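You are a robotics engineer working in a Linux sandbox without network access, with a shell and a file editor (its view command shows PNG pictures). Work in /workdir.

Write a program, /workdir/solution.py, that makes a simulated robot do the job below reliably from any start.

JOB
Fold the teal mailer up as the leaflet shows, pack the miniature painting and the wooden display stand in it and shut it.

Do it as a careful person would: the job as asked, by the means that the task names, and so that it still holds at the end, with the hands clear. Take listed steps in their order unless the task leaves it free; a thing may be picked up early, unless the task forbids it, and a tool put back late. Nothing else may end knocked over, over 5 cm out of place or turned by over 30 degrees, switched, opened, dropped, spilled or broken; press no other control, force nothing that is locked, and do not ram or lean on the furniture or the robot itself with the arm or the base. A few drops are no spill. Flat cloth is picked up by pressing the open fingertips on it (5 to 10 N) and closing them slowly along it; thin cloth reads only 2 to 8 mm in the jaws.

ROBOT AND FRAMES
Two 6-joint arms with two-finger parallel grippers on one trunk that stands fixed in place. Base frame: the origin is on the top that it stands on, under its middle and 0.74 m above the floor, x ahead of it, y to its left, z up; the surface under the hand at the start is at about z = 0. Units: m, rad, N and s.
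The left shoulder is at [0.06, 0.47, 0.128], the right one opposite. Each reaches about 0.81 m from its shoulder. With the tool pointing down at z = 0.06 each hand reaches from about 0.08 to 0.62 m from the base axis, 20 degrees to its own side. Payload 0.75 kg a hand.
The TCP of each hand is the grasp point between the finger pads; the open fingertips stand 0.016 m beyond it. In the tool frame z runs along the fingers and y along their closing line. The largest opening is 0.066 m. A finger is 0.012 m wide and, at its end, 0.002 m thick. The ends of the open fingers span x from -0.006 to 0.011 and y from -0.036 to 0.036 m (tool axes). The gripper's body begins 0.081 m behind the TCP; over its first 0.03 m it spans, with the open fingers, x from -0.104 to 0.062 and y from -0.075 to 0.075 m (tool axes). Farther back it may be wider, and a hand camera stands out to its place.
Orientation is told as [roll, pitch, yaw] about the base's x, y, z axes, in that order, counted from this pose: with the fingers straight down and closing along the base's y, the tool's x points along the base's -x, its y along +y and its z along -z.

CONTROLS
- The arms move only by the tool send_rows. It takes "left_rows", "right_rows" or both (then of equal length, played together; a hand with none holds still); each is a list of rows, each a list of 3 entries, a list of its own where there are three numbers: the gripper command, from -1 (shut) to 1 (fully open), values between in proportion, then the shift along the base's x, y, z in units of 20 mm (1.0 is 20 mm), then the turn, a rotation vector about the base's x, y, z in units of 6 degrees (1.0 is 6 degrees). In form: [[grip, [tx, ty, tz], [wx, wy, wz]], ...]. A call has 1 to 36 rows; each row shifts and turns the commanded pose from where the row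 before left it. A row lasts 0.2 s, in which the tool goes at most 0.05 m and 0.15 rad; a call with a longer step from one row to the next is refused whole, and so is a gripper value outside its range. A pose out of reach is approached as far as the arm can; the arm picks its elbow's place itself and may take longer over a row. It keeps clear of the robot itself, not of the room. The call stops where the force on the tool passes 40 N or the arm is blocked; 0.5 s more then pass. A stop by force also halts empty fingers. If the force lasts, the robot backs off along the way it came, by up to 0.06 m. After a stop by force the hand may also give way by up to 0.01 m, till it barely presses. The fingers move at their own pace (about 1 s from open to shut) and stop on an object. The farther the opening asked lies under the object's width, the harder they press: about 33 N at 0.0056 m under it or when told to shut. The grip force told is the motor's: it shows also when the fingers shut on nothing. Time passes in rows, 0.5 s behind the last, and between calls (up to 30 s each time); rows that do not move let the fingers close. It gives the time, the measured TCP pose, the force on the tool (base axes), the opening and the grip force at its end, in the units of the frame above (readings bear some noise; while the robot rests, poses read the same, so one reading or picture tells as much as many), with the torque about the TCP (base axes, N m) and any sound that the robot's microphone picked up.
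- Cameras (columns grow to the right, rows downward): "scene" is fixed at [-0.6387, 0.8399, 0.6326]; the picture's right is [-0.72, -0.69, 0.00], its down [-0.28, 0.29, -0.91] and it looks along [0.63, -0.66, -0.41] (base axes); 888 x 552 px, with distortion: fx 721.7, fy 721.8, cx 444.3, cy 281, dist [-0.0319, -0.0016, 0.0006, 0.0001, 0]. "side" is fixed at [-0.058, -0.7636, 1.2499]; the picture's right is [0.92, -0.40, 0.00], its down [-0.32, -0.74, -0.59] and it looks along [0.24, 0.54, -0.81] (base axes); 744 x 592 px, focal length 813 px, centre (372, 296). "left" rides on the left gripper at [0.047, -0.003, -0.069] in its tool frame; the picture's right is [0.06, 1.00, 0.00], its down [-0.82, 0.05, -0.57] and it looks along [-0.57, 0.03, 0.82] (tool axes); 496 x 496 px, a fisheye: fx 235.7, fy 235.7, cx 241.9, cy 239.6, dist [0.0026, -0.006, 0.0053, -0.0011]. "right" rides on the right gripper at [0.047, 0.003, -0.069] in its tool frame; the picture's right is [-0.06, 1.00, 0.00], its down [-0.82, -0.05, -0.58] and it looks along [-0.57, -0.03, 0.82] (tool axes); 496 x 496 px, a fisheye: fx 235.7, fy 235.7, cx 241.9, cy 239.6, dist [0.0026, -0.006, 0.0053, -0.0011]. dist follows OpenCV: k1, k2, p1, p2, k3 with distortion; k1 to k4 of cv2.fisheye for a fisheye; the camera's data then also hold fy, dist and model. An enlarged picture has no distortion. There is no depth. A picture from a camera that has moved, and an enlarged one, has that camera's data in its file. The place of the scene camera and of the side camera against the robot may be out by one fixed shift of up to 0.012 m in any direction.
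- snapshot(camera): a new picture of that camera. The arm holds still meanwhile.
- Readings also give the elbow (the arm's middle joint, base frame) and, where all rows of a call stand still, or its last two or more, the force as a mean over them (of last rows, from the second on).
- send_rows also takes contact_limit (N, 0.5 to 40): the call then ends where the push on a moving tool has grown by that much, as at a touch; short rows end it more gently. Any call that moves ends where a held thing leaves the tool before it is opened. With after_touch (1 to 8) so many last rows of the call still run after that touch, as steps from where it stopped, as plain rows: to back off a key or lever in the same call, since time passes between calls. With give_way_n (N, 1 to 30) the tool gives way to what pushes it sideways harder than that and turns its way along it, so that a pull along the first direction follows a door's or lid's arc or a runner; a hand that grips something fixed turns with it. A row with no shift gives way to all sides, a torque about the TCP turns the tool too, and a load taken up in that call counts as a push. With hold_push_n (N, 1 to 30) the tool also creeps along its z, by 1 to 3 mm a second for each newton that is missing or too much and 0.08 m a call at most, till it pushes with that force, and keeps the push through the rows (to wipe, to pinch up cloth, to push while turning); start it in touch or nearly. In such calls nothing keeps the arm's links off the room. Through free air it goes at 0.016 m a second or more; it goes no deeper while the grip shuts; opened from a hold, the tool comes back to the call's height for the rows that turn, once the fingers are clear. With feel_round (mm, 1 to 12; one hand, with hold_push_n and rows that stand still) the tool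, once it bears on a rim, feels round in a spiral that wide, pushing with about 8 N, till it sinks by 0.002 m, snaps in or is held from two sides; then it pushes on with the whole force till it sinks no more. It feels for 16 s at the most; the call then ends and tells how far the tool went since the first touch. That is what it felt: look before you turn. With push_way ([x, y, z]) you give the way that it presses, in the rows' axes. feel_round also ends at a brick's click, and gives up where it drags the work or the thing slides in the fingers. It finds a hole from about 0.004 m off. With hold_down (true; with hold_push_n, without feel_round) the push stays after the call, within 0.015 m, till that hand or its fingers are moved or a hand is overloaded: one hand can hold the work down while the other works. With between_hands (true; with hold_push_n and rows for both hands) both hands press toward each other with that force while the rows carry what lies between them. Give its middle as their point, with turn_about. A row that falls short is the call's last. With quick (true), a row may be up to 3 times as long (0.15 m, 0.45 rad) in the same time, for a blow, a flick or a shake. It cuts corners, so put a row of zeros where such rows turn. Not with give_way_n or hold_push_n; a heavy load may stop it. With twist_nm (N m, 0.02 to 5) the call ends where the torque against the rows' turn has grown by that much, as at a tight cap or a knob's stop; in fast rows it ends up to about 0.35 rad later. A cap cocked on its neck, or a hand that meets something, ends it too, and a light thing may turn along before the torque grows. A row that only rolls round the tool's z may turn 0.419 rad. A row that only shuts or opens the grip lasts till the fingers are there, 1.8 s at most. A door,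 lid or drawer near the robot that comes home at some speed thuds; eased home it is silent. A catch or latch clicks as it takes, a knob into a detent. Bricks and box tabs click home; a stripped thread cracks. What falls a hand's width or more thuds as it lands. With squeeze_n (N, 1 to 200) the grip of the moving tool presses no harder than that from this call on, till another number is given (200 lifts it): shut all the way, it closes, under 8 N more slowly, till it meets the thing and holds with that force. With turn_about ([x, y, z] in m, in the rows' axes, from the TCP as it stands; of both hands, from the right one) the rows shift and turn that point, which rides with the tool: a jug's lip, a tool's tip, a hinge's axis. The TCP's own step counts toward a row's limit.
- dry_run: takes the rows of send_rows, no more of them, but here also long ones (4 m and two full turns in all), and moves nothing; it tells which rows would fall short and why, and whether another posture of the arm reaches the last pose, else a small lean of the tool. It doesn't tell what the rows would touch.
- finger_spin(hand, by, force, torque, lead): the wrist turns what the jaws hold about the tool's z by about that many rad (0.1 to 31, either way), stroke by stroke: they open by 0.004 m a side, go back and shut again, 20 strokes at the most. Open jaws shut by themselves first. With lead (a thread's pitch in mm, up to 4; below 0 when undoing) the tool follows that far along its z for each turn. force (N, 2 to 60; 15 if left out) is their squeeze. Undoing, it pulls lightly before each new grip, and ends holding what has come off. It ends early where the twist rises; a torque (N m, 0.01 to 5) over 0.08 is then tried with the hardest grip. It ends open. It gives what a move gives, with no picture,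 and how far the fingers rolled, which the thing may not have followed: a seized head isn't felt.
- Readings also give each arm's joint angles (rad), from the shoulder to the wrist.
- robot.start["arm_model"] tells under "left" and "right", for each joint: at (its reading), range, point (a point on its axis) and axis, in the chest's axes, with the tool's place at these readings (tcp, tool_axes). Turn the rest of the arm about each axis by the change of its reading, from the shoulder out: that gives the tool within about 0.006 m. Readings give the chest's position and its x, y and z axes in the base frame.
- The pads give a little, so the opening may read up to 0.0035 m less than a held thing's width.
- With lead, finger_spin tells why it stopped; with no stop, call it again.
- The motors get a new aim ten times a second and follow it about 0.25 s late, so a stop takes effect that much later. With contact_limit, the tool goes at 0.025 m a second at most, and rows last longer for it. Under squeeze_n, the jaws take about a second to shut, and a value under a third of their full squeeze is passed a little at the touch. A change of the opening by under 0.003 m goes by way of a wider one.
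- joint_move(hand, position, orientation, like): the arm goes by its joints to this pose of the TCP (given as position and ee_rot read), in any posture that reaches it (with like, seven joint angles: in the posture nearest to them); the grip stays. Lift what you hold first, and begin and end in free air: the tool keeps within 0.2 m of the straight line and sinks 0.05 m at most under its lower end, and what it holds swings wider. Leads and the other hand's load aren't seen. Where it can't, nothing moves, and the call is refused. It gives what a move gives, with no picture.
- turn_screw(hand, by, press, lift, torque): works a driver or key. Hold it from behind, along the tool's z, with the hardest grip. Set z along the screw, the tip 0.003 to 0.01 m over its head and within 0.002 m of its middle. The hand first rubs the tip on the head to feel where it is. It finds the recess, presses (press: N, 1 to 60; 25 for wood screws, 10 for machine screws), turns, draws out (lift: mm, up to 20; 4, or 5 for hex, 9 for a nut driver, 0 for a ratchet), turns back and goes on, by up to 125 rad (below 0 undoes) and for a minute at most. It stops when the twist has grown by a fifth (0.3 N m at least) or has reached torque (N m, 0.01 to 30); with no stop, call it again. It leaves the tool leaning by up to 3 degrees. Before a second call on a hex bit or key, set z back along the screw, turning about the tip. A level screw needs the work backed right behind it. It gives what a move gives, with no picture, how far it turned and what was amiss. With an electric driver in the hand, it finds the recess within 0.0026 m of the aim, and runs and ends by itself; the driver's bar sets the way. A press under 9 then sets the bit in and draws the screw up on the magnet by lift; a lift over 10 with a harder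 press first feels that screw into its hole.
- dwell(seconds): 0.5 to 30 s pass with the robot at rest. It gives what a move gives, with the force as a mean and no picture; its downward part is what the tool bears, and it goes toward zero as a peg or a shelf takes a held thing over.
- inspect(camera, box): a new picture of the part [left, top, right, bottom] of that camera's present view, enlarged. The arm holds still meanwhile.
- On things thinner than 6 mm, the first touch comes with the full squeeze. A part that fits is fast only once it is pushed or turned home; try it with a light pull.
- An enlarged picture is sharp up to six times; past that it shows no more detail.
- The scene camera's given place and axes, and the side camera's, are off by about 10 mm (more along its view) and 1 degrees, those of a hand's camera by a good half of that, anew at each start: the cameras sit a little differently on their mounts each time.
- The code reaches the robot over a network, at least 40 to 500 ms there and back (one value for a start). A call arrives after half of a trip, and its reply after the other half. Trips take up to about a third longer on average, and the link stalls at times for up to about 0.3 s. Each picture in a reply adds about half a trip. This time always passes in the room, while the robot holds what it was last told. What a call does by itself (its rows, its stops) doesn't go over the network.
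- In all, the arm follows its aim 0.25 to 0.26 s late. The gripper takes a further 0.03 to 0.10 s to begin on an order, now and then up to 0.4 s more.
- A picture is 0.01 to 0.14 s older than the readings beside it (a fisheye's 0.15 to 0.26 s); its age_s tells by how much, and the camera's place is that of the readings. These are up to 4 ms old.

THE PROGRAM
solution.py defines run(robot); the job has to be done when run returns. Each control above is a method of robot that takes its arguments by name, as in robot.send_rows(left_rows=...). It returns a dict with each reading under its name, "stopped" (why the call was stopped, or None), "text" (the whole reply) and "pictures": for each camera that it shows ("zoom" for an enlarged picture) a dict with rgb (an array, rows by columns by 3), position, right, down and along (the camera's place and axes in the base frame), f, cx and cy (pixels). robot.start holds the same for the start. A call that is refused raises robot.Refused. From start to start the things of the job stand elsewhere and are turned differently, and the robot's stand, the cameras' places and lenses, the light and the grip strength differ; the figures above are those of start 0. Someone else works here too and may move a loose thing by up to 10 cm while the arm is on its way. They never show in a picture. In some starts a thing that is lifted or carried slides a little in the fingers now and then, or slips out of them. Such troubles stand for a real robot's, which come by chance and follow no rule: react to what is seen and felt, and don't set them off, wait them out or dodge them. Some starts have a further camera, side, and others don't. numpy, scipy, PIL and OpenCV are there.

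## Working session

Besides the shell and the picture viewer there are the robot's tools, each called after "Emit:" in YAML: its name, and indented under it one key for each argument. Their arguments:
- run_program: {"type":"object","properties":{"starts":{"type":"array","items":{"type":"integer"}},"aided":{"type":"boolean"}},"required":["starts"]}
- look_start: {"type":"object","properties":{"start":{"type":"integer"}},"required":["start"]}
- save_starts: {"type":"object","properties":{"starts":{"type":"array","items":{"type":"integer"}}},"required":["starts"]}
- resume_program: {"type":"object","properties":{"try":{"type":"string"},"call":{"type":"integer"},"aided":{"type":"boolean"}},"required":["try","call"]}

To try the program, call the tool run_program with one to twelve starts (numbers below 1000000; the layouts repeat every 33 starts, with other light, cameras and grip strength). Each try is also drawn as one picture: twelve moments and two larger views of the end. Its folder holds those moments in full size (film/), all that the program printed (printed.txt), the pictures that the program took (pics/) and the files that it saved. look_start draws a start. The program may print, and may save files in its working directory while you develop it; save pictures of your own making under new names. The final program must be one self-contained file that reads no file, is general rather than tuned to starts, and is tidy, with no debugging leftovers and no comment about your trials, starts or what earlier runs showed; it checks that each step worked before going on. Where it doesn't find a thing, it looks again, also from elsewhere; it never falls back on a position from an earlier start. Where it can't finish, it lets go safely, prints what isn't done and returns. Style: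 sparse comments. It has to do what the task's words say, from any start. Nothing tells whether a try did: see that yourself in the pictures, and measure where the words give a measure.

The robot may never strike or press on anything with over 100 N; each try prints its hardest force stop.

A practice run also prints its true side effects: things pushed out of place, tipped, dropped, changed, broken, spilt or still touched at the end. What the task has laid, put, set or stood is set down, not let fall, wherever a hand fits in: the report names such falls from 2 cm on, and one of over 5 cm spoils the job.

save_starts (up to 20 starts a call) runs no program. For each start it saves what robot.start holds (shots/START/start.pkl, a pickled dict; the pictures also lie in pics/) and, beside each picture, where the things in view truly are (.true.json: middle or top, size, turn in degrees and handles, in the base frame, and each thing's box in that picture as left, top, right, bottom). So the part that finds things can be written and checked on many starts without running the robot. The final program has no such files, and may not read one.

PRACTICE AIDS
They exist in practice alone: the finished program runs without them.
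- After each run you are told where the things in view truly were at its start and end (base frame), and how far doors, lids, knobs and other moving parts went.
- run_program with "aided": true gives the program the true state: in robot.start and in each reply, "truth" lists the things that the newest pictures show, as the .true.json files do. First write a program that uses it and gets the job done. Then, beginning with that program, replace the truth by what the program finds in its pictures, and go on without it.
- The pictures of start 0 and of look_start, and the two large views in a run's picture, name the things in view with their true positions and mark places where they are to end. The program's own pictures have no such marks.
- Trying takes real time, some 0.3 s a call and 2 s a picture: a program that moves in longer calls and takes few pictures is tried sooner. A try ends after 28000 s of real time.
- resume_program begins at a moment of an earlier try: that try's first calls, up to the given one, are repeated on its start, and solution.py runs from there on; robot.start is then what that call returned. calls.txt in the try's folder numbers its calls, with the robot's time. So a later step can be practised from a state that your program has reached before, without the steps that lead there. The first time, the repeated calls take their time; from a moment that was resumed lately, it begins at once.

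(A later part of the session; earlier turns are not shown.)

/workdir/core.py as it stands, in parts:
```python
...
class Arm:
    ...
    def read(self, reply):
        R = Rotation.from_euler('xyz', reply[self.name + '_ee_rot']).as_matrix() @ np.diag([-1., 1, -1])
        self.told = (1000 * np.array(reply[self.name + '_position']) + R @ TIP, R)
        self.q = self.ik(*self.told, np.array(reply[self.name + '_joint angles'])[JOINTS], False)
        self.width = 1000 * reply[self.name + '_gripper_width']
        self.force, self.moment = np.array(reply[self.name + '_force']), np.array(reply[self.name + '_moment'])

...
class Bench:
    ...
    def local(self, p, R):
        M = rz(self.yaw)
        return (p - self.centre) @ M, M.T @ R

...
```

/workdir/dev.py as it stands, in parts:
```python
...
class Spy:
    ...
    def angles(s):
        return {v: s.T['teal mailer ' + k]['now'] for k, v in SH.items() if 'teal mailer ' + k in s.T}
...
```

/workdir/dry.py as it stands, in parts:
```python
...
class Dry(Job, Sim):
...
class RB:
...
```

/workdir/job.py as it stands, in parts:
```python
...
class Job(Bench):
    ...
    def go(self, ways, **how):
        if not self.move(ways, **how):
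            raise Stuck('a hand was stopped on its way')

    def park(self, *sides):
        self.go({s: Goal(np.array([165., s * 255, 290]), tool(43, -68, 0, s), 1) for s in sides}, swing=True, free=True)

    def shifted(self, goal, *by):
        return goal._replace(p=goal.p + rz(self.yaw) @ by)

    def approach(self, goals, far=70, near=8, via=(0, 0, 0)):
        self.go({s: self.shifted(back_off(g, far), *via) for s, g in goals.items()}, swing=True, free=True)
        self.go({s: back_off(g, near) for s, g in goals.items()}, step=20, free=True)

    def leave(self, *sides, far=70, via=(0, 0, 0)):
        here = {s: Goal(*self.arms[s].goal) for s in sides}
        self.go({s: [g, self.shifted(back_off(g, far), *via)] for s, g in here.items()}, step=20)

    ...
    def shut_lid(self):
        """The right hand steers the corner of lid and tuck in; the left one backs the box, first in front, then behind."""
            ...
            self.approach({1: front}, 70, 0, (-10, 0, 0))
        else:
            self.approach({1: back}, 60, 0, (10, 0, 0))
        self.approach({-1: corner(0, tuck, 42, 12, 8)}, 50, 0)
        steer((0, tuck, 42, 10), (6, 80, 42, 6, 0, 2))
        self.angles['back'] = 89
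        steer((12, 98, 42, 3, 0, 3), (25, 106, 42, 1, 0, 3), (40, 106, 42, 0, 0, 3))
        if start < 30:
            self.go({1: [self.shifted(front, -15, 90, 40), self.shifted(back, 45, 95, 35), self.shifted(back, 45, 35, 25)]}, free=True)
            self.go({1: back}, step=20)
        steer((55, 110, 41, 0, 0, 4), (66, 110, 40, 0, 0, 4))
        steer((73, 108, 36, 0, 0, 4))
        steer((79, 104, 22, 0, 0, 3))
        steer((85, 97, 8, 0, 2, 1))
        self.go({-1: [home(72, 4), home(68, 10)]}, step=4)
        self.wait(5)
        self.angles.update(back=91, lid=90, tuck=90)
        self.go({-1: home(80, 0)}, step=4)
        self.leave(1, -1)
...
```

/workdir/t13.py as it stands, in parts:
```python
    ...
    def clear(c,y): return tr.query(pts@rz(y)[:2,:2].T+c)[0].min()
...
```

```bash
cd /workdir; cat vis.py
```

```text
import copy
from collections import namedtuple
from contextlib import suppress
from functools import cached_property
import cv2
import numpy as np
from scipy.ndimage import map_coordinates
from scipy.spatial.transform import Rotation

UP = np.array([0., 0, 1])


def rv(v):
    return Rotation.from_rotvec(v).as_matrix()


def lg(R):
    return Rotation.from_matrix(R).as_rotvec()


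def unit(v):
    v = np.asarray(v, float)
    return v / np.linalg.norm(v)


def sn(d):
    return np.sin(np.radians(d))


def cs(d):
    return np.cos(np.radians(d))


def rz(d):
    return rv(UP * np.radians(d))


def die_line():
    """name: (parent, hinge point, way away from the hinge, outline) in mm; u runs to the lid, v to the left."""
    def both(half):
        return half + [(u, -v) for u, v in half[::-1]]

    def ends(half):
        return half + [(-u, v) for u, v in half[::-1]]
    notch = [(-130 + 10 * sn(a), 10 * cs(a)) for a in (0, 25, 50, 75)]
    corner = [(293.5 + 22 * sn(a), 70.5 + 22 * cs(a)) for a in (0, 22.5, 45, 67.5, 90)]
    slots = [(66.5, 108.3), (-66.5, 108.3)]
    P = {'base': (None, (0, 0), (1, 0), both(slots)),
         'front': ('base', (-66.5, 0), (-1, 0), both([(-66.5, 105), (-130, 105)] + notch)),
         'back': ('base', (66.5, 0), (1, 0), both([(66.5, 105), (129.5, 105)])),
         'lid': ('back', (129.5, 0), (1, 0), both([(129.5, 97), (259.1, 97)])),
         'tuck': ('lid', (259.1, 0), (1, 0), both([(259.1, 92.5)] + corner))}
    ear = [(69, 105), (69, 163), (72.6, 168), (111, 168), (124.2, 143.5), (126.5, 105)]
    wing = [(131.7, 97), (133, 105), (137, 114), (145.2, 124), (158, 133.9), (171, 141.8), (187, 151),
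            (233.3, 151), (252, 97)]
    for s in (1, -1):
        side = {'frontear': ('front', 105, [(-u, v) for u, v in ear]), 'backear': ('back', 105, ear),
                'wing': ('lid', 97, wing), 'outer': ('base', 108.3, ends([(67.5, 108.3), (67.5, 171.3)])),
                'top': (('outer', s), 171.3, ends([(63.5, 171.3), (63.5, 178)])),
                'inner': (('top', s), 178, ends([(63.5, 178), (60.5, 240)]))}
        for name, (parent, v0, outline) in side.items():
            P[name, s] = (parent, (0, s * v0), (0, s), [(u, s * v) for u, v in outline])
    return P


PANELS = die_line()
NAMES = list(PANELS)
SLOTS = [[(a * 21, b * 100), (a * 48.5, b * 100), (a * 48.5, b * 104.5), (a * 21, b * 104.5)]
         for a in (1, -1) for b in (1, -1)]
HALF = 1.5


def panel_map():
    labels = np.full((1400, 1400), -1, np.int8)
    for i, (*_, outline) in enumerate(PANELS.values()):
        cv2.fillPoly(labels, [np.round(2 * np.array(outline) + 700).astype(np.int32)], i)
    return labels


LABELS = panel_map()


def panel_at(X):
    """The number of the panel at these points of the flat blank, or -1."""
    i = np.clip(2 * X[..., :2] + 700.5, 0, 1399).astype(int)
    return LABELS[i[..., 1], i[..., 0]]


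def edge_samples():
    """Points along each panel's rim: place, direction off the panel, the panel's number, and whether it is a cut."""
    out = []
    for i, (*_, outline) in enumerate(PANELS.values()):
        for loop in [outline] + (SLOTS if i == 0 else []):
            for a, b in zip(np.array(loop, float), np.roll(loop, -1, 0)):
                n = int(np.linalg.norm(b - a) / 3.9)
                for p in (a + (b - a) * (k + 0.5) / n for k in range(n)):
                    d = unit([b[1] - a[1], a[0] - b[0]])
                    slot = loop is not outline
                    d *= np.sign(d @ (np.mean(loop, 0) - p)) if slot else 1 - 2 * (panel_at(p + 1.2 * d) == i)
                    cut = slot or panel_at(p + 0.8 * d) < 0
                    out.append(([*p + d * (cut - 0.5), HALF], [*d, 0], i, cut))
    return map(np.array, zip(*out))


RIM, OFF, OWNER, CUT = edge_samples()


def fold(angles):
    """Each panel's placement (R, t) and its hinge (point, axis) in the mailer's frame."""
    out = {}
    for name, (parent, at, way, _) in PANELS.items():
        R, t = out[parent][:2] if parent else (np.eye(3), np.zeros(3))
        at, axis = np.array([*at, HALF]), np.array([way[1], -way[0], 0])
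        Q = R @ rv(axis * np.radians(angles.get(name, 0)))
        out[name] = (Q, R @ at + t - Q @ at, R @ at + t, R @ axis)
    return out


def chain(name):
    return [name] + chain(PANELS[name][0]) if name else []


CARRIES = np.array([[hinge in chain(name) for hinge in NAMES] for name in NAMES])
RIGID = np.zeros(3 + len(NAMES))


class View:
    def __init__(self, pic):
        self.pic = pic
        self.R = Rotation.from_matrix(np.array([pic['right'], pic['down'], pic['along']]).T).as_matrix()
        self.p = 1000 * np.array(pic['position'], float)
        self.f = np.array([pic['f'], pic.get('fy', pic['f'])])
        self.c = np.array([pic['cx'], pic['cy']])
        self.k = np.zeros(5) if pic.get('dist') is None else np.array(pic['dist'], float)
        self.fisheye = pic.get('model') == 'fisheye'
        self.rgb = cv2.GaussianBlur(pic['rgb'].astype(np.float32), (0, 0), 0.6)
        r, g, b = np.moveaxis(self.rgb, 2, 0)
        self.light = self.rgb.max(2)
        pale = (self.rgb.min(2) > 0.62 * self.light) & (self.light > 90) & (g < 1.25 * r)
        self.white = np.median(self.rgb[pale] / g[pale, None], 0) if pale.sum() > 500 else np.ones(3)
        self.teal = g - r / self.white[0]
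        self.card = (self.teal > 0.25 * self.light + 3) & (b < 1.7 * g * self.white[2])
        dark = ((self.light < 75) & ~self.card).astype(np.uint8)
        self.robot = cv2.dilate(cv2.morphologyEx(dark, cv2.MORPH_OPEN, np.ones((9, 9))), np.ones((7, 7))) > 0

    def project(self, X):
        k = self.k
        if self.fisheye:
            r = np.hypot(X[:, 0], X[:, 1]) + 1e-9
            th = np.arctan2(r, X[:, 2])
            xy = X[:, :2] * (th * np.polyval([*k[3::-1], 1], th ** 2) / r)[:, None]
        else:
            xy = X[:, :2] / np.maximum(X[:, 2:], 1)
            xy = xy * np.polyval([k[1], k[0], 1], np.minimum((xy ** 2).sum(1), 2))[:, None]
        return xy * self.f + self.c

    def pixels(self, X):
        return self.project((X - self.p) @ self.R)

    def rays(self, px):
        xy = (np.asarray(px, float) - self.c) / self.f
        d = np.linalg.norm(xy, axis=1) + 1e-9
        r = d.copy()
        for _ in range(6):
            r = d / np.polyval([*self.k[(3 if self.fisheye else 1)::-1], 1], r ** 2)
        th = r if self.fisheye else np.arctan(r)
        return np.c_[xy * (np.sin(th) / d)[:, None], np.cos(th)]

    @cached_property
    def probes(self):
        """Sight lines through a grid of pixels that the robot does not fill, and whether each shows teal."""
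        rows, cols = np.nonzero(~self.robot[::6, ::6])
        rays = self.rays(6 * np.c_[cols, rows]) @ self.R.T
        return rays[rays[:, 2] < 0], self.card[6 * rows, 6 * cols][rays[:, 2] < 0]

    def sample(self, image, px, order=1):
        return map_coordinates(image, [px[..., 1], px[..., 0]], order=order, mode='constant', output=np.float32)


class Mailer:
    def __init__(self, centre, yaw, angles):
        self.centre, self.yaw, self.angles = np.array(centre, float), yaw, dict(angles)
        M = rz(yaw)
        Q, t, hinges, axes = map(np.array, zip(*fold(angles).values()))
        self.Q, self.t, self.hinges, self.axes = M @ Q, t @ M.T + centre, hinges @ M.T + centre, axes @ M.T

    def bent(self, angles):
        return Mailer(self.centre, self.yaw, {**self.angles, **angles})

    def place(self, X, owner):
        return np.einsum('nij,nj->ni', self.Q[owner], X) + self.t[owner]

    def hits(self, eye, X):
        """For the sight lines from the eye through X: where (as a share of the way) each meets each panel."""
        e, d = (eye - self.t)[:, None] @ self.Q, (X - eye) @ self.Q
        s = (HALF + HALF * np.sign(e[..., 2] - HALF) - e[..., 2]) / (d[..., 2] + 1e-9)
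        return np.where((s > 0) & (panel_at(e + d * s[..., None]) == np.arange(len(s))[:, None]), s, np.inf)


class Edges:
    """The rims that a view should show; where ends is set the teal ends there, elsewhere only its shade changes."""

    def __init__(self, view, mailer):
        eye = ((view.p - mailer.t)[:, None] @ mailer.Q)[OWNER, 0]
        flat = RIM + UP * HALF * np.sign(eye[:, 2:] - HALF)
        dist = np.linalg.norm(eye - flat, axis=1)
        sight, X, off = (eye - flat) / dist[:, None], mailer.place(flat, OWNER), mailer.place(OFF, OWNER) - mailer.t[OWNER]
        inner, outer = mailer.hits(view.p, X - 2.5 * off), mailer.hits(view.p, X + np.where(CUT, 4, 2)[:, None] * off)
        inner[OWNER, np.arange(len(X))] = outer[OWNER, np.arange(len(X))] = np.inf
        behind = (outer.min(0) - 1) * dist
        ends = np.isinf(behind) | CUT & ((sight * OFF).sum(1) * 3 * view.f[0] / dist > 0.8)
        normals = mailer.Q[:, :, 2]
        shaded = CUT & (behind > 6) & (np.abs((normals[OWNER] * normals[outer.argmin(0)]).sum(1)) < 0.8)
        keep = (np.abs(sight[:, 2]) > 0.1) & ((inner.min(0) - 1) * dist > -1) & (behind > -1) & (ends | shaded)
        px = view.pixels(X)
        keep &= (view.sample(view.robot, px) == 0) & (view.sample(view.light, px) > 0) & ((X - view.p) @ view.R[:, 2] > 0.2 * dist)
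        self.view, self.flat, self.owner, self.ends = view, flat[keep], OWNER[keep], ends[keep]
        self.X, self.off, self.px, self.outline = X[keep], off[keep], px[keep], np.isinf(behind[keep])
        normal = (view.pixels(self.X + np.cross(normals[self.owner], self.off)) - self.px)[:, ::-1] * [1, -1]
        normal *= np.sign(((view.pixels(self.X + self.off) - self.px) * normal).sum(1))[:, None]
        self.normal = normal / (np.linalg.norm(normal, axis=1)[:, None] + 1e-9)

    def find(self, reach):
        """Along each normal: how far off the edge lies in the picture, and whether one was found."""
        view, s = self.view, np.arange(-reach - 3, reach + 3.1, 0.5)
        blur = np.where(self.ends & ~self.outline, 1.1, 0.5)[:, None]
        at = self.px[:, None] + self.normal[:, None] * (s - blur)[..., None]
        teal = view.sample(view.teal, at)
        drop = teal[:, :-4] - teal[:, 4:]
        drop[~self.ends] = np.abs(drop[~self.ends])
        good = np.roll(view.sample(view.card, at) > 0.5, 1, 1)[:, :-4] & (drop > 0.14 * teal[:, :-4] + 2)
        good &= view.sample(view.robot, at)[:, 2:-2] == 0
        good[:, 1:-1] &= (drop[:, 1:-1] >= drop[:, :-2]) & (drop[:, 1:-1] >= drop[:, 2:])
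        good[:, [0, -1]] = False
        s = s[2:-2]
        j = np.clip(np.where(good, np.minimum(drop, 25) / (1 + (2 * s / reach) ** 2), 0).argmax(1), 1, len(s) - 2)
        i = np.arange(len(at))
        a, b, c = drop[i, j - 1], drop[i, j], drop[i, j + 1]
        return s[j] + 0.25 * np.clip((a - c) / np.minimum(a - 2 * b + c, -1e-6), -1, 1), good[i, j]

    def misses(self, mailer, target):
        """How far the edges lie from their targets, their places, and how they move in the picture with these."""
        X = mailer.place(self.flat, self.owner)
        now, *moved = ((self.view.pixels(X + d) * self.normal).sum(1) for d in np.r_[[0 * UP], 0.1 * np.eye(3)])
        return target - now, X, (np.array(moved) - now).T / 0.1


def fit(views, mailer, spread, slack, reaches):
    """Moves the mailer (x, y, yaw, hinges: by spread) and the cameras (by slack: mm, degrees) till the edges match."""
    n = 3 + len(NAMES)
    sigma = np.r_[spread, np.tile(np.repeat(slack, 3), len(views))] + 1e-4
    x, first, cameras = np.zeros(len(sigma)), mailer, [(view.p, view.R) for view in views]
    for reach in reaches:
        edges, scale = [Edges(view, mailer) for view in views], max(0.6, reach / 5)
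        seen = [(d + (e.px * e.normal).sum(1), found) for e in edges for d, found in [e.find(reach)]]
        for _ in range(4):
            H, g = np.diag(sigma ** -2), -x / sigma ** 2
            for k, (e, (target, found)) in enumerate(zip(edges, seen)):
                miss, X, G = e.misses(mailer, target)
                J = np.zeros((len(X), len(x)))
                J[:, :2], J[:, 2] = G[:, :2], np.radians(np.cross(X - mailer.centre, G)[:, 2])
                J[:, 3:n] = np.radians((np.cross(X[:, None] - mailer.hinges, G[:, None]) * mailer.axes).sum(2)) * CARRIES[e.owner]
                J[:, n + 6 * k:n + 6 * k + 6] = np.c_[-G, np.radians(np.cross(G, X - e.view.p))]
                w = found / (1 + (miss / scale) ** 2) / (2.5 * scale) ** 2
                H, g = H + J.T @ (J * w[:, None]), g + J.T @ (w * miss)
            x += np.linalg.solve(H, g)
            mailer = Mailer(first.centre + [*x[:2], 0], first.yaw + x[2], {h: first.angles.get(h, 0) + a for h, a in zip(NAMES, x[3:])})
            for view, (p, R), d in zip(views, cameras, x[n:].reshape(-1, 6)):
                view.p, view.R = p + d[:3], rv(np.radians(d[3:])) @ R
    return mailer, np.linalg.inv(H)


def agreement(views, mailer, within=1.5):
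    """For each panel: how many of its rim's points match the pictures, and how many should be seen."""
    out = np.zeros((2, len(NAMES)))
    for view in views:
        edges = Edges(view, mailer)
        d, found = edges.find(within + 1)
        out += [np.bincount(edges.owner, w, len(NAMES)) for w in (found & (np.abs(d) < within), None)]
    return out


def match(views, mailer):
    matched, shown = agreement(views, mailer).sum(1)
    return matched / max(shown, 100)


def search(views, mailer, far, turn, step):
    """Shifts and turns the mailer to where its outline best parts teal from the rest; gives that share too."""
    reach = np.arange(-far, far + 1, step)
    shifts, turns = np.array([(x, y, 0) for x in reach for y in reach]), np.arange(-turn, turn + 1, 0.4 * step)
    score, count = np.zeros((len(turns), len(shifts))), 1
    for view in views:
        edges = Edges(view, mailer)
        X, off = edges.X[edges.outline][::4], edges.off[edges.outline][::4]
        sight = (X - view.p) / np.linalg.norm(X - view.p, axis=1)[:, None]
        off = np.cross(sight, np.cross(off, sight))
        off *= 0.8 * step / np.linalg.norm(off, axis=1)[:, None]
        count += len(X)
        for k, a in enumerate(turns):
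            for sign in (1, -1):
                Y = (X - sign * off - mailer.centre) @ rz(a).T + mailer.centre + shifts[:, None]
                score[k] += sign * view.sample(view.card, view.pixels(Y.reshape(-1, 3)), 0).reshape(len(shifts), -1).sum(1)
    score = score / count - 0.001 * (np.abs(turns)[:, None] + 0.4 * np.linalg.norm(shifts, axis=1))
    k, i = np.unravel_index(score.argmax(), score.shape)
    return Mailer(mailer.centre + shifts[i], mailer.yaw + turns[k], mailer.angles), score.max()


def likeness(views, mailer, within=1.5):
    matched, shown = agreement(views, mailer, within).sum(1)
    wrong = sum((np.isfinite(mailer.hits(view.p, view.p + rays)).any(0) != card).sum() for view in views for rays, card in [view.probes])
    return matched - 0.4 * shown - 0.5 * wrong


def track(views, guesses, loose):
    """The mailer as the views show it, from guesses at it; loose names the hinges that may stand at any angle."""
    def refine(mailer, reaches):
        spread = [20, 20, 10] + [8 if h in loose else 2.5 for h in NAMES]
        return fit([copy.copy(view) for view in views], mailer, spread, (0.3, 0.1), reaches)[0]
    mailer = max((refine(search(views, guess, 120, 40, 10)[0], (10, 6, 4, 3)) for guess in guesses), key=lambda m: likeness(views, m))
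    for _ in range(3):
        before = mailer
        for hinge in loose:
            other = max((mailer.bent({hinge: a}) for a in range(-5, 125, 5)), key=lambda m: likeness(views, m, 3))
            if abs(other.angles[hinge] - mailer.angles[hinge]) > 4:
                other = refine(other, (8, 5, 3))
                mailer = other if likeness(views, other) > likeness(views, mailer) + 8 else mailer
        if mailer is before:
            break
    return mailer


class Plan:
    """The table from above: each point's colour against the table's own, from the view that looks down on it best."""

    def __init__(self, views, middle, half, step, z):
        self.step = step
        x, y = (middle[k] + np.arange(-half[k], half[k] + step, step) for k in (0, 1))
        self.X = np.stack(np.broadcast_arrays(x, y[:, None], z), -1)
        steepest, colour = np.full(self.X.shape[:2], 0.5), np.zeros((2, *self.X.shape[:2]))
        for view in views:
            px = view.pixels(self.X.reshape(-1, 3)).reshape(*steepest.shape, 2)
            r, g, b = (view.sample(view.rgb[..., k], px) + 10 for k in range(3))
            steep = (view.p[2] - z) / np.linalg.norm(self.X - view.p, axis=2) * (view.sample(view.robot, px) == 0) * (g > 12)
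            colour = np.where(steep > steepest, np.log([r / g / view.white[0], b / g / view.white[2]]), colour)
            steepest = np.maximum(steep, steepest)
        self.unseen, (self.red, self.blue) = steepest == 0.5, colour

    def share(self, mask, size):
        return cv2.blur(mask.astype(np.float32), (int(size / self.step),) * 2)

    def wood(self):
        return (abs(self.red - 0.19) < 0.14) & (abs(self.blue + 0.24) < 0.17)

    def paint(self):
        red, blue = self.red, self.blue
        teal, grey = (red < -0.3) & (abs(blue - 0.08) < 0.17), (abs(red) < 0.15) & (abs(blue - 0.07) < 0.2)
        sea, field = (red < -0.15) & (abs(blue - 0.47) < 0.2), (abs(red - 0.1) < 0.2) & (blue < -0.35)
        return ~teal & ~grey & (self.share(sea, 130) > 0.015) & (self.share(field, 130) > 0.015)

    def blocks(self):
        return self.X[self.share((self.red > 0.38) | (self.blue > 0.7), 12) > 0.6][:, :2]

    def find(self, item):
        """The item's place (x, y, turn), and the share of it that shows there."""
        mask = np.where(self.unseen, 0.25, item.colour(self)).astype(np.float32)
        reach = np.arange(-60, 60 + self.step, self.step)
        best, place = 0, None
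        for a in np.arange(0, 180, 2 * self.step):
            u, v = reach * cs(a) + reach[:, None] * sn(a), reach[:, None] * cs(a) - reach * sn(a)
            out = np.maximum(abs(u) - item.length / 2, abs(v) - item.width / 2)
            score = cv2.filter2D(mask, -1, np.clip(-out / 3, -1, 1) * (out < 9), borderType=cv2.BORDER_CONSTANT)
            if score.max() > best:
                best, place = score.max(), np.array([*self.X.reshape(-1, 3)[score.argmax(), :2], a])
        return place, best * self.step ** 2 / item.length / item.width


Item = namedtuple('Item', 'name length width colour z')
ITEMS = Item('painting', 80, 55, Plan.paint, 16), Item('display stand', 70, 40, Plan.wood, 9)
```

```bash
cd /workdir; cat d12.py; echo ------; cat dry.py; echo -----; cat sim.py; echo -----; cat dev.py; echo ------; cat t30.py; echo -----; cat mk.py; cat last.sh
```

```text
from dry import *
pose = tuple(map(float, sys.argv[1:4]))
b = Dry(*pose); b.robot = RB(); b.every = 3; b.checking = False; b.park(1, -1); b.checking = True; b.angles = {'back': 27, ('wing', 1): 25}
for st in chain_(b): pass
for w, d in b.log.items():
    if w.split(':')[0] in sys.argv[4:] or len(sys.argv) == 4:
        x = sorted((round(v), k) for k, v in d.items() if v < 5)
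        if x: print(w, ' | '.join(f'{v} {k}' for v, k in x[:3]).replace("'", ''))
------
from sim import *
from job import *
import sys
class Dry(Job, Sim):
    log = {}; stage = ''; every = 2
    def look(s, *a, **k): pass
    def __init__(s, *a): Sim.__init__(s, *a); s.workplace = WORKPLACE
    def settle(s, *a, **k): return True
    def move(s, ways, step=35, swing=False, **k):
        plans = {h: s.arms[h].plan(w if isinstance(w, list) else [w], step, swing) for h, w in ways.items()}
        n = max(map(len, plans.values())); s.rows = getattr(s, 'rows', 0) + n + 3
        f = sys._getframe(1)
        while f.f_code.co_name in ('go', 'park', 'approach', 'leave', 'hold', 'let_go', 'hold_front', 'press', 'steer'): f = f.f_back
        where = f'{f.f_code.co_name}:{f.f_lineno}'
        for i in range(n):
            for h, p in plans.items():
                a = s.arms[h]; a.aim, a.grip, a.push = p[min(i, len(p) - 1)]; a.q = a.aim; a.width = max(0, 33 * (a.grip + 1))
            if (n - 1 - i) % s.every == 0 and s.checking:
                for key, v in s.check({h: (a.goal, a.width) for h, a in s.arms.items()}, s.angles).items():
                    if not swing and key[2:5] in ('tip', 'fin') and 'table' not in key and 'other' not in key and 'THING' not in key and 'pole' not in key and 'leaf' not in key: continue
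                    if v < s.log.get(where, {}).get(key, 12): s.log.setdefault(where, {})[key] = v
        return True
    def report(s):
        for w, d in s.log.items(): print(w, ' | '.join(f'{v:.0f} {k}' for k, v in sorted(d.items(), key=lambda x: x[1])[:4]).replace("'", ''))
        s.log.clear()

class RB:
    def dwell(s, **k): return {'text': ''}
def boxes(T):
    out = {}
    for n, t in T.items():
        if n.startswith('teal') or n.startswith('goal') or 'size' not in t: continue
        a, b = np.array(t['size'][:2]) * 500
        out[n.split()[0]] = np.array([(x, y, z) for x in np.linspace(-a, a, 9) for y in np.linspace(-b, b, 7) for z in (2, 16)]) @ rz(t['yaw']).T + [*np.array(t['centre'][:2]) * 1000, 0]
    return out
def chain_(b):
    A = b.angles
    def steps():
        yield 'pry'; b.raise_front_wall()
        yield 'back'; b.fold_back_wall(); A['back'] = 70
        yield 'front'; b.fold_front_wall()
        for s in (1, -1): yield 'ears'; b.fold_ears(s)
        for s in (1, -1):
            yield 'raise'; b.raise_side(s)
            yield 'roll'; b.roll_side(s)
        yield 'wings'; b.bend_wings()
        yield 'tuck'; b.bend_tuck()
        yield 'pinch'; b.pinch_wing(-1); b.park(1, -1); b.pinch_wing(1)
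        yield 'shut'; b.shut_lid(); b.park(1, -1); A.update(lid=45, tuck=70); b.shut_lid()
        yield 'press'; b.press_lid(); yield 'end'
    for st in steps(): b.park(1, -1); yield st
-----
from core import *
import pickle, itertools
from scipy.spatial import ConvexHull
np.set_printoptions(precision=1, suppress=True, linewidth=200)
def inside(poly, pts):
    a = np.asarray(poly, float); b = np.roll(a, -1, 0); x, y = pts[:, :1], pts[:, 1:2]
    cross = (a[:, 1] > y) != (b[:, 1] > y)
    at = a[:, 0] + (y - a[:, 1]) * (b[:, 0] - a[:, 0]) / (b[:, 1] - a[:, 1] + 1e-12)
    return (cross & (x < at)).sum(1) % 2 == 1
START = pickle.load(open('shots/23/start.pkl', 'rb'))
class R0: start = START
def box(x, y, z): return np.array(list(itertools.product(x, y, z)), float)
def parts(w):
    P = {}
    for s in (1, -1):
        def ring(d): return [(x, s * y, 15.5 - d) for x in (-1.5 - d * .364, 9.5 + d * .25) for y in (w / 2 + d * .087, min(w / 2 + 2.5 + d * .445, w / 2 + 40))]
        P['tip%+d' % s] = np.array(ring(0) + ring(22)); P['fin%+d' % s] = np.array(ring(22) + ring(84) + ring(96))
    P['rail'] = box((-41, 29), (-76, 76), (-81, -104)); P['fish'] = box((29, 64), (-20, 20), (-70, -100))
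    P['dummy'] = box((-65, -120), (-23, 23), (-90, -138)); P['brk'] = box((-30, -70), (-15, 15), (-104, -130))
    P['wrist'] = box((-33, 33), (-35, 35), (-104, -215))
    return {k: v - TIP for k, v in P.items()}
_c = {}
def shape(w):
    w = round(w / 3) * 3
    if w not in _c:
        P = parts(w); pts = []
        for v in P.values():
            pts += [a + (b - a) * s for a, b in itertools.combinations(v, 2) for s in np.linspace(0, 1, 2 + int(np.linalg.norm(a - b) / 14))]
        _c[w] = (P, {k: ConvexHull(v).equations for k, v in P.items()}, np.unique(np.round(np.array(pts) / 4) * 4, axis=0))
    return _c[w]
GRID = {}
for n, P in PANELS.items():
    o = np.array(P[3], float); g = np.array([(x, y) for x in np.arange(o[:, 0].min(), o[:, 0].max(), 9) for y in np.arange(o[:, 1].min() + .1, o[:, 1].max(), 9)])
    e = np.concatenate([np.linspace(a, b, 2 + int(np.linalg.norm(a - b) / 4)) for a, b in zip(o, np.roll(o, -1, 0))])
    g = np.r_[g[inside(o, g)], e]; GRID[n] = np.c_[g, np.full(len(g), 1.5)]
POLE = np.array([(50 * cs(a), 50 * sn(a), z) for a in range(0, 360, 20) for z in range(0, 90, 12)] + [(48 - .36 * z + 25 * cs(a), 25 * sn(a), z) for a in range(0, 360, 30) for z in range(85, 500, 12)])
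SHOULDER = np.array([(60 + 72 * cs(a), q * 470 + 72 * sn(a), z) for q in (1, -1) for a in range(0, 360, 20) for z in range(0, 200, 14)])
LEAF = np.array([(425 + .4 * z, y, z) for y in range(-500, -60, 15) for z in range(0, 270, 15)])
class Sim(Bench):
    def __init__(s, x=240, y=0, yaw=0):
        Bench.__init__(s, R0); s.centre, s.yaw = np.array([x, y, 0.]), yaw
    def dist(s, g, w, X, skip=()):
        P, E, _ = shape(w); x = (X - g[0]) @ g[1]
        return min(((x @ e[:, :3].T + e[:, 3]).max(1).min(), k) for k, e in E.items() if k[:3] not in skip)
    def cloud(s, side, g, w):
        a = s.arms[side]; pv = getattr(s, 'prev', None)
        q = a.ik(g[0], g[1], pv[side], False) if pv and side in pv else a.posture(g[0], g[1]); P = a.links(q)[2]
        if pv is not None: pv[side] = q
        arm = np.r_[np.linspace(P[1], P[2], 12), np.linspace(P[2], P[4], 14)]
        m = min((q - a.range[:, 0]).min(), (a.range[:, 1] - q).min(), q[2] - .3, q[4] - .05) if np.linalg.norm(a.fk(q)[0] - g[0]) < 1 else -1
        return shape(w)[2] @ g[1].T + g[0], arm, m, q
    def check(s, hands, angles, touch={}):
        """hands: side -> (goal, width); touch: side -> {panel: parts that may touch}. Returns {what: clearance}."""
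        placed = fold(angles); M = rz(s.yaw); out = {}
        X = {n: (GRID[n] @ placed[n][0].T + placed[n][1]) @ M.T + s.centre for n in PANELS}
        C = {side: s.cloud(side, g, w) for side, (g, w) in hands.items()}
        for side, (g, w) in hands.items():
            h = HANDS[side][0].upper(); pts, arm, m, q = C[side]; out[h + ' joint'] = (m - .05) * 70
            z, k = min(((v @ g[1].T + g[0])[:, 2].min(), k) for k, v in shape(w)[0].items() if k[:3] != 'tip'); out[f'{h} {k} table'] = z + (8 if k[:3] == 'fin' else -3)
            for nm, O in (('pole', POLE), ('leaf', LEAF)):
                d, k = s.dist(g, w, O); out[f'{h} {k} {nm}'] = d - 5
                out[f'{h} arm {nm}'] = np.linalg.norm(arm[:, None] - O[::3], axis=2).min() - 35
            for nm, O in getattr(s, 'things', {}).items():
                if np.linalg.norm(O[0] - g[0]) < 260: d, k = s.dist(g, w, O); out[f'{h} {k} THING{nm}'] = d
            d, k = s.dist(g, w, SHOULDER); out[f'{h} {k} shoulder'] = d - 5
            for n in PANELS:
                if X[n][:, 2].max() < 5: continue
                d, k = s.dist(g, w, X[n], touch.get(side, {}).get(n, ())); out[f'{h} {k} {n}'] = d - 1.5
                out[f'{h} arm {n}'] = np.linalg.norm(arm[12:, None] - X[n][::5], axis=2).min() - 32
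            if -side in hands:
                d, k = s.dist(g, w, C[-side][0]); out[f'{h} {k} other'] = d - 8
                d, k = s.dist(g, w, C[-side][1]); out[f'{h} {k} otherarm'] = d - 40
        return out
    def worst(s, frames):
        out = {}; s.prev = {}
        for i, f in enumerate(frames):
            for k, v in s.check(*f).items():
                if v < out.get(k, (1e9,))[0]: out[k] = (v, i)
        return sorted((round(v), k, i) for k, (v, i) in out.items())
def show(W, n=7): print(' | '.join(f'{v} {k}@{i}' for v, k, i in W[:n]).replace("'", ''))
def search(make, x0, sig, sims, n=150, cap=18, seed=0):
    rg = np.random.default_rng(seed); x0, sig = np.array(x0, float), np.array(sig, float)
    def score(x):
        W = sorted(sum((s.worst(make(s, *x)) for s in sims), []))
        return -sum(max(0, cap - w[0]) ** 2 for w in W) - 3 * (((x - x0) / np.maximum(sig, 1e-9)) ** 2).sum(), W
    best = (*score(x0), x0)
    for i in range(n):
        x = best[2] + sig * rg.normal(size=len(x0)) * (rg.random(len(x0)) < 0.4) * (1 - 0.75 * i / n)
        sc = score(x)
        if sc[0] > best[0]: best = (*sc, x)
    print(best[2].round(), round(best[0])); show(best[1]); return best[2]
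def on(name, angles, u, v, off=0):
    Q, t = fold(angles)[name][:2]; return Q @ (u, v, -off) + t
-----
import sys, pickle
np.set_printoptions(precision=1, suppress=True, linewidth=200)
SH = {'front wall': 'front', 'back wall': 'back', 'lid': 'lid', 'tuck flap': 'tuck'}
for _s, _n in HANDS.items():
    for _a, _b in {'front ear': 'frontear', 'back ear': 'backear', 'outer wall': 'outer', 'wall top': 'top', 'inner wall': 'inner', 'lid wing': 'wing'}.items():
        SH[_n + ' ' + _a] = (_b, _s)
def short(k):
    return {'front': 'F', 'back': 'B', 'lid': 'Lid', 'tuck': 'T'}[k] if isinstance(k, str) else 'lr'[k[1] < 0] + {'frontear': 'fe', 'backear': 'be', 'outer': 'o', 'top': 't', 'inner': 'i', 'wing': 'w'}[k[0]]
class Spy:
    def __init__(s, robot):
        s.robot, s.start, s.Refused, s.T, s.last, s.b, s.quiet = robot, robot.start, robot.Refused, {}, {}, None, False
        s.note(robot.start); s.mom = 0
    def note(s, r):
        s.T.update({t['name']: t for t in r.get('truth', [])}); s.time = r.get('time')
    def angles(s):
        return {v: s.T['teal mailer ' + k]['now'] for k, v in SH.items() if 'teal mailer ' + k in s.T}
    def state(s, full=False):
        m = s.T.get('teal mailer'); A = s.angles()
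        now = {short(k): round(a) for k, a in A.items()}
        if m: now['M'] = f"{m['centre'][0]*1000:.0f},{m['centre'][1]*1000:.0f},{m['centre'][2]*1000:.0f},{(m['yaw']+270)%360-180:.0f},t{m['tilt']}"
        out = ' '.join(f'{k}={v}' for k, v in now.items() if v != (0 if full else s.last.get(k, 0))); s.last = now
        return out
    def __getattr__(s, name):
        def call(**k):
            r = getattr(s.robot, name)(**k); s.note(r)
            if name == 'send_rows' and (not s.quiet or r['stopped'] or max(np.linalg.norm(r[h + '_force']) for h in HANDS.values()) > 31 or 'out of reach' in r['text'] or 'heard' in r['text']):
                b = s.b; out = ''
                for side, h in HANDS.items():
                    if h + '_rows' in k:
                        a = b.arms[side]; a.read(r); M = rz(b.yaw)
                        out += f" {h[0].upper()}{b.local(*a.pose)[0].round().astype(int)} e{((a.pose[0]-a.goal[0])@M).round().astype(int)} F{(a.force@M).round().astype(int)} w{a.width:.1f}{(a.moment@M*100).round().astype(int) if getattr(s, 'mom', 0) else ''}".replace('  ', ' ').replace('[ ', '[').replace('  ', ' ')
                snd = [l for l in r['text'].split('\n') if 'heard' in l.lower() or 'short' in l.lower()]
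                print(f"{s.robot._n - 1}{out} {s.state()}", (r['stopped'] or '')[:75], *[l[:150] for l in snd])
            elif not s.quiet:
                st = s.state()
                if st: print(s.robot._n - 1, name, st)
            return r
        return call
def sync(b, pose=True):
    m = b.robot.T['teal mailer']; b.angles = b.robot.angles()
    if pose: b.centre = np.array([*m['centre'][:2], 0]) * 1000 + getattr(b, 'dc', 0); b.yaw = (m['yaw'] + 270) % 360 - 180 + getattr(b, 'dy', 0)
def save(b, name):
    d = {k: v for k, v in b.__dict__.items() if k not in ('robot', 'arms', 'places')}; d['n0'] = getattr(b, 'n0', 0) + b.robot.robot._n - 1
    pickle.dump((d, {s: a.__dict__ for s, a in b.arms.items()}, b.robot.T), open(name + '.pkl', 'wb')); print('SAVED', name, 'call', d['n0'], b.robot.state(True))
def load(cls, robot, blob):
    import base64
    d, arms, T = pickle.loads(base64.b64decode(blob)); b = cls.__new__(cls); b.__dict__.update(d); b.robot = robot; b.arms = {}; robot.b = b
    robot.T = {**T, **robot.T}; b.n0 = N0; b.carrying = False
    for s, a in arms.items():
        b.arms[s] = Arm.__new__(Arm); b.arms[s].push = np.zeros(3); b.arms[s].extra = np.zeros(3); b.arms[s].__dict__.update(a)
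    return b
TN = {'painting': 'miniature painting', 'display stand': 'wooden display stand'}
REC = []
def record(b, kind, sides, **k):
    for i, s in enumerate(sides):
        v = b.snap(HANDS[s], i == 0); k[s] = (cv2.imencode('.png', v.pic['rgb'])[1], {a: c for a, c in v.pic.items() if a != 'rgb'}, b.arms[s].camera())
    if kind == 'look': b.robot.snapshot(camera='scene')
    REC.append(dict(k, kind=kind, centre=b.centre.copy(), yaw=b.yaw, angles=dict(b.angles), T={n: {a: t.get(a) for a in ('centre', 'yaw', 'now', 'size', 'tilt')} for n, t in b.robot.T.items()}, dc=b.dc, dy=b.dy))
    pickle.dump(REC, open('rec.pkl', 'wb'))
class Aided(Job):
    def true(b, item):
        t = b.robot.T[TN[item.name]]; return np.array([1000 * t['centre'][0], 1000 * t['centre'][1], t['yaw']])
    def look(b, name=''): record(b, 'look', HANDS, name=name); sync(b)
    def survey(b):
        b.go({s: b.survey_pose(s) for s in HANDS}, swing=True, free=True); record(b, 'survey', HANDS)
        b.places = {i: b.true(i) for i in (PAINTING, STAND)}
        b.others = [outline(Item('', 74, 52, 0), np.array([1000 * t['centre'][0], 1000 * t['centre'][1], t['yaw']])) for n, t in b.robot.T.items() if 'block' in n]
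    def spot(b, item, s, place):
        record(b, 'spot', [s], item=item.name); return b.true(item)
def begin(robot, cls=Aided):
    if BLOB: return load(cls, robot, BLOB)
    b = robot.b = cls(robot); sync(b); c, y = b.centre.copy(), b.yaw
    robot.quiet = True; n = b.calibrate(); robot.quiet = False; b.dc, b.dy = b.centre - c, b.yaw - y
    print('cal', n, b.dc, round(b.dy, 2), 'rms', b.cal[27:].std().round(2), *[np.r_[np.degrees(a.offset), a.mount[0] - a.given_mount[0]] for a in b.arms.values()])
    save(b, 'cal')
    return b
def run(robot):
    so = sys.stdout; sys.stdout = open('log.txt', 'w')
    try: main(Spy(robot))
    except Exception:
        import traceback; print(*traceback.format_exc().split('\n')[-8:], sep='\n')
    finally: sys.stdout.close(); sys.stdout = so
def say(b):
    x = [l for l in b.said.split('\n') if not re.match(r'(left|right|chest|time)', l)]
    if x: print('  SAID', x)
------
def main(robot):
    b = begin(robot); robot.quiet = True
    def look(n): b.look(n); save(b, n)
    def step(name, act, done, loud=False):
        if FROM and FROM[0] != name: return
        if FROM: FROM.clear(); look('resumed')
        for k in range(TRIES):
            robot.quiet = not (name in LOUD or k == 1)
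            try: act()
            except Stuck as e:
                print('STUCK', name, e); b.carrying = False
                for a in b.arms.values(): a.halt()
                b.go({s: [Goal(*a.goal, min(1, a.grip + 0.6))] * 3 + [back_off(Goal(*a.goal), 60)] for s, a in b.arms.items() if a.pose[0][2] < 150 or abs(a.pose[0][1]) < 250}); b.park(1, -1)
            robot.quiet = True; look(name)
            if done(b.angles): return
        raise Stuck(name)
    def inbox(i): return np.abs((b.true(i)[:2] - b.centre[:2]) @ rz(b.yaw)[:2, :2] / [60, 95]).max() < 1
    def side(i): return 1 if b.true(i)[1] > 0 else -1
    def aside(i):
        b.survey()
        if b.in_the_way(i, b.places[i]) or not b.choose_grasp(side(i), b.places[i]): print('ASIDE', i.name, b.true(i)); b.set_aside(i, side(i)); print(b.true(i))
        b.park(1, -1)
    def pack(i):
        b.survey(); b.park(-side(i)); b.pack(i, side(i)); print(i.name, (b.true(i)[:2] - b.centre[:2]) @ rz(b.yaw)[:2, :2], b.true(i)[2] - b.yaw)
    step('park', lambda: b.park(1, -1), lambda A: True)
    for i in (PAINTING, STAND): step('aside', lambda: aside(i), lambda A: not b.in_the_way(i, b.true(i)))
    step('pry', lambda: (b.pry_wing(), b.park(1, -1)), lambda A: A['wing', 1] > 14)
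    step('lid', b.lift_lid, lambda A: A['back'] > 18)
    step('drag', lambda: b.drag(WORKPLACE, WORK_YAW), lambda A: True)
    step('rfront', b.raise_front_wall, lambda A: A['front'] > 15)
    step('back', b.fold_back_wall, lambda A: A['back'] > 60)
    step('front', lambda: b.fold_front_wall(), lambda A: A['front'] > 78)
    for s in (1, -1): step('ears%d' % s, lambda: b.fold_ears(s), lambda A: min(A['frontear', s], A['backear', s]) > 73)
    for s in (1, -1):
        step('raised%d' % s, lambda: b.raise_side(s), lambda A: A['outer', s] > 30)
        step('locked%d' % s, lambda: b.roll_side(s), lambda A: A['top', s] > 70 and A['top', s] + A['inner', s] > 174)
    for i in (PAINTING, STAND): step('pack' + i.name[0], lambda: pack(i), lambda A: inbox(i))
    step('wings', b.bend_wings, lambda A: min(A['wing', s] for s in HANDS) > 40)
    step('tuck', b.bend_tuck, lambda A: A['tuck'] > 40)
    for s in (-1, 1): step('pinch%d' % s, lambda: b.pinch_wing(s), lambda A: A['wing', s] > 85)
    step('shut', b.shut_lid, lambda A: A['lid'] > 68)
    step('press', b.press_lid, lambda A: A['lid'] > 87); b.wait(20); look('end')
-----
import sys,re,base64,os
# mk.py script.py [blob.pkl callno] [from=step] [loud=a,b] [tries=n]
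opt=dict(a.split('=') for a in sys.argv if '=' in a); args=[a for a in sys.argv if '=' not in a]
parts=[f for f in ('vis.py','tips.py','core.py','job.py') if os.path.exists(f)]+['dev.py',args[1]]
src=''.join(re.sub(r'(?m)^from (vis|tips|core|job) import \*\n','',open(f).read())+'\n' for f in parts)
blob=base64.b64encode(open(args[2],'rb').read()).decode() if len(args)>2 else ''
open('solution.py','w').write(src+f'BLOB={blob!r}\nN0={args[3] if blob else 0}\nFROM={[opt["from"]] if "from" in opt else []}\nLOUD={opt.get("loud","").split(",")}\nTRIES={opt.get("tries",2)}\n')
compile(src,'s','exec')
D=$(ls -d runs/* | tail -1); cut -c1-${1:-150} $D/log.txt
```

```bash
cd /workdir; python3 - <<'E'
s=open('job.py').read()
old="""            self.go({1: [self.shifted(front, -15, 90, 40), self.shifted(back, 45, 95, 35), self.shifted(back, 45, 35, 25)]}, free=True)
            self.go({1: back}, step=20)
"""
new="""            self.leave(1, far=110, via=(-10, 0, 0))
            self.approach({1: back}, 110, 0, (10, 0, 0))
"""
assert old in s
open('job.py','w').write(s.replace(old,new))
E
time python3 d12.py 240 14 -4; echo; python3 d12.py 238 48 -4
```

```text
raise_front_wall:165 -6 R fin-1 back | -6 R fin-1 lid
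swing_lid:108 -2 R fin-1 front | 0 R fin-1 (frontear, -1)
fold_ears:199 -1 L tip-1 front | -1 R tip-1 front | 3 R joint
fold_ears:200 -1 L rail (wing, 1) | 3 R rail (wing, -1) | 4 R joint
fold_ears:204 -1 L rail (wing, 1) | 3 R rail (wing, -1)
roll_side:281 -7 R fin-1 (wing, -1) | -1 L tip-1 front | 5 L fin+1 (inner, 1)
bend_tuck:354 -1 L tip-1 front | 5 L fin+1 (inner, 1) | 5 L fin+1 (top, 1)
pinch_wing:342 -1 L tip-1 front | -1 R tip-1 front | 5 L fin+1 (inner, 1)
shut_lid:387 2 L joint
shut_lid:390 -2 L fin+1 front | 1 L fin+1 (frontear, 1) | 2 L fin+1 (outer, 1)
shut_lid:391 2 L joint
shut_lid:393 -14 R fish tuck | 2 L joint
shut_lid:395 2 L joint
shut_lid:396 -15 L dummy (wing, 1) | -13 R fin-1 tuck | -10 L dummy lid
shut_lid:397 -13 R rail tuck
shut_lid:400 -15 R fish tuck
shut_lid:401 -14 R fish tuck | -2 R wrist tuck | 1 R fish (wing, -1)
shut_lid:399 -14 R fish tuck

raise_front_wall:165 -6 R fin-1 back | -6 R fin-1 lid
fold_back_wall:150 2 R rail pole
swing_lid:108 -2 R fin-1 front | -1 R fin-1 (frontear, -1) | 2 R rail pole
swing_lid:109 2 R rail pole
swing_lid:114 2 R rail pole
swing_lid:115 2 R rail pole
fold_back_wall:152 2 R rail pole
fold_ears:199 -1 L tip-1 front | -1 R tip-1 front | 3 R joint
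fold_ears:200 -1 L rail (wing, 1) | 3 R joint | 3 R rail (wing, -1)
fold_ears:204 -1 L rail (wing, 1) | 3 R rail (wing, -1)
roll_side:281 -7 R fin-1 (wing, -1) | -1 L tip-1 front | 5 L fin+1 (inner, 1)
bend_tuck:354 -1 L tip-1 front | 5 L fin+1 (inner, 1) | 5 L fin+1 (top, 1)
pinch_wing:342 -1 L tip-1 front | -1 R tip-1 front | 5 L fin+1 (inner, 1)
shut_lid:387 1 L joint
shut_lid:390 -1 L fin+1 front | -1 R joint | 1 L fin+1 (frontear, 1)
shut_lid:391 1 L joint
shut_lid:393 -14 R fish tuck | 1 L joint
shut_lid:395 -6 L wrist shoulder | 4 L joint
shut_lid:396 -24 L dummy (wing, 1) | -23 L dummy lid | -13 R fin-1 tuck
shut_lid:397 -13 R rail tuck
shut_lid:400 -15 R fish tuck
shut_lid:401 -14 R fish tuck | -2 R wrist tuck | 1 R fish (wing, -1)
shut_lid:399 -14 R fish tuck
real	0m33.363s
user	0m32.711s
sys	0m0.182s
```

```bash
cd /workdir; cat > d18.py <<'E'
from dry import *
class D2(Dry):
    def corner(s, lid, tuck, *a):
        s.pending = dict(lid=lid, tuck=tuck); return Dry.corner(s, lid, tuck, *a)
    def move(s, ways, **k):
        if -1 in ways and getattr(s, 'pending', None) and not k.get('free'):
            s.angles.update(s.pending); s.checking = False; r = Dry.move(s, ways, **k); s.checking = True; return r
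        r = Dry.move(s, ways, **k)
        if 1 in ways: print(s.local(*s.arms[1].goal)[0].round(), s.arms[1].aim.round(2), s.rows)
        return r
for pose in [(240, 14, -4), (238, 48, -4), (220, 0, -12), (255, 30, 5)]:
    b = D2(*pose); b.robot = RB(); b.every = 1; b.checking = False; b.park(1, -1); b.checking = True
    b.angles = {'back': 89, 'front': 89, 'tuck': 56}
    for s in (1, -1): b.angles.update({('wing', s): 89, ('outer', s): 90, ('top', s): 81, ('inner', s): 98, ('frontear', s): 90, ('backear', s): 90})
    b.shut_lid(); print(pose)
    for w, d in b.log.items():
        x = sorted((round(v), k) for k, v in d.items() if v < 10 and (k[0] == 'L' or 'other' in k))
        if x: print(w, ' | '.join(f'{v} {k}' for v, k in x[:3]).replace("'", ''))
    b.log.clear()
E
python3 d18.py
```

```text
[-92. 235. 290.] [ 1.  -0.9  2.2  0.1  1.1 -0.2] 15
[-113.  116.   63.] [ 1.6 -0.1  2.8 -2.5  0.6  2.8] 38
[-75.  62.  28.] [ 1.4  0.2  2.6 -2.8  0.7  3. ] 45
[-130.  146.   83.] [ 1.7 -0.4  2.8 -2.1  0.5  2.5] 100
[153. 132.  88.] [ 0.4  0.8  1.2  1.   1.7 -1.8] 147
[76. 58. 42.] [ 0.6  0.7  1.5  1.1  1.5 -1.9] 156
(240, 14, -4)
move:8 0 L fin+1 front | 2 L fin+1 (frontear, 1) | 2 L fin+1 (outer, 1)
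[-87. 201. 290.] [ 1.  -0.9  2.2  0.1  1.1 -0.2] 15
[-113.  116.   63.] [ 1.6 -0.3  2.9 -2.4  0.6  2.8] 38
[-75.  62.  28.] [ 1.4  0.1  2.7 -2.8  0.7  3. ] 45
[-131.  145.   83.] [ 1.8 -0.5  2.9 -1.9  0.6  2.3] 103
[153. 132.  88.] [ 0.3  0.7  1.3  1.   1.8 -1.9] 148
[76. 58. 42.] [ 0.5  0.7  1.6  1.1  1.5 -1.9] 157
(238, 48, -4)
move:8 -6 L wrist shoulder | 0 L fin+1 front | 1 L joint
[-107.  238.  290.] [ 1.  -0.9  2.2  0.1  1.1 -0.2] 15
[-113.  116.   63.] [ 1.4 -0.2  2.8 -2.9  0.5  3. ] 41
[-75.  62.  28.] [ 1.4  0.1  2.6 -2.9  0.6  3. ] 48
[-134.  143.   84.] [ 1.6 -0.4  2.9 -2.4  0.4  2.5] 102
[153. 132.  88.] [ 0.5  0.9  1.   1.   1.8 -1.7] 152
[76. 58. 42.] [ 0.7  0.8  1.3  1.1  1.6 -1.8] 161
(220, 0, -12)
move:8 1 L fin+1 front | 1 L joint | 2 L rail (wing, 1)
[-70. 232. 290.] [ 1.  -0.9  2.2  0.1  1.1 -0.2] 15
[-113.  116.   63.] [ 1.7 -0.1  2.7 -2.   0.7  2.6] 35
[-75.  62.  28.] [ 1.5  0.2  2.6 -2.4  0.7  2.8] 42
[-130.  146.   83.] [ 1.9 -0.3  2.8 -1.8  0.8  2.4] 99
[153. 132.  88.] [ 0.3  0.6  1.5  1.   1.6 -1.9] 143
[76. 58. 42.] [ 0.5  0.6  1.7  1.2  1.4 -1.9] 152
(255, 30, 5)
move:8 -22 L dummy (wing, 1) | -22 L dummy lid | -13 L dummy tuck
```

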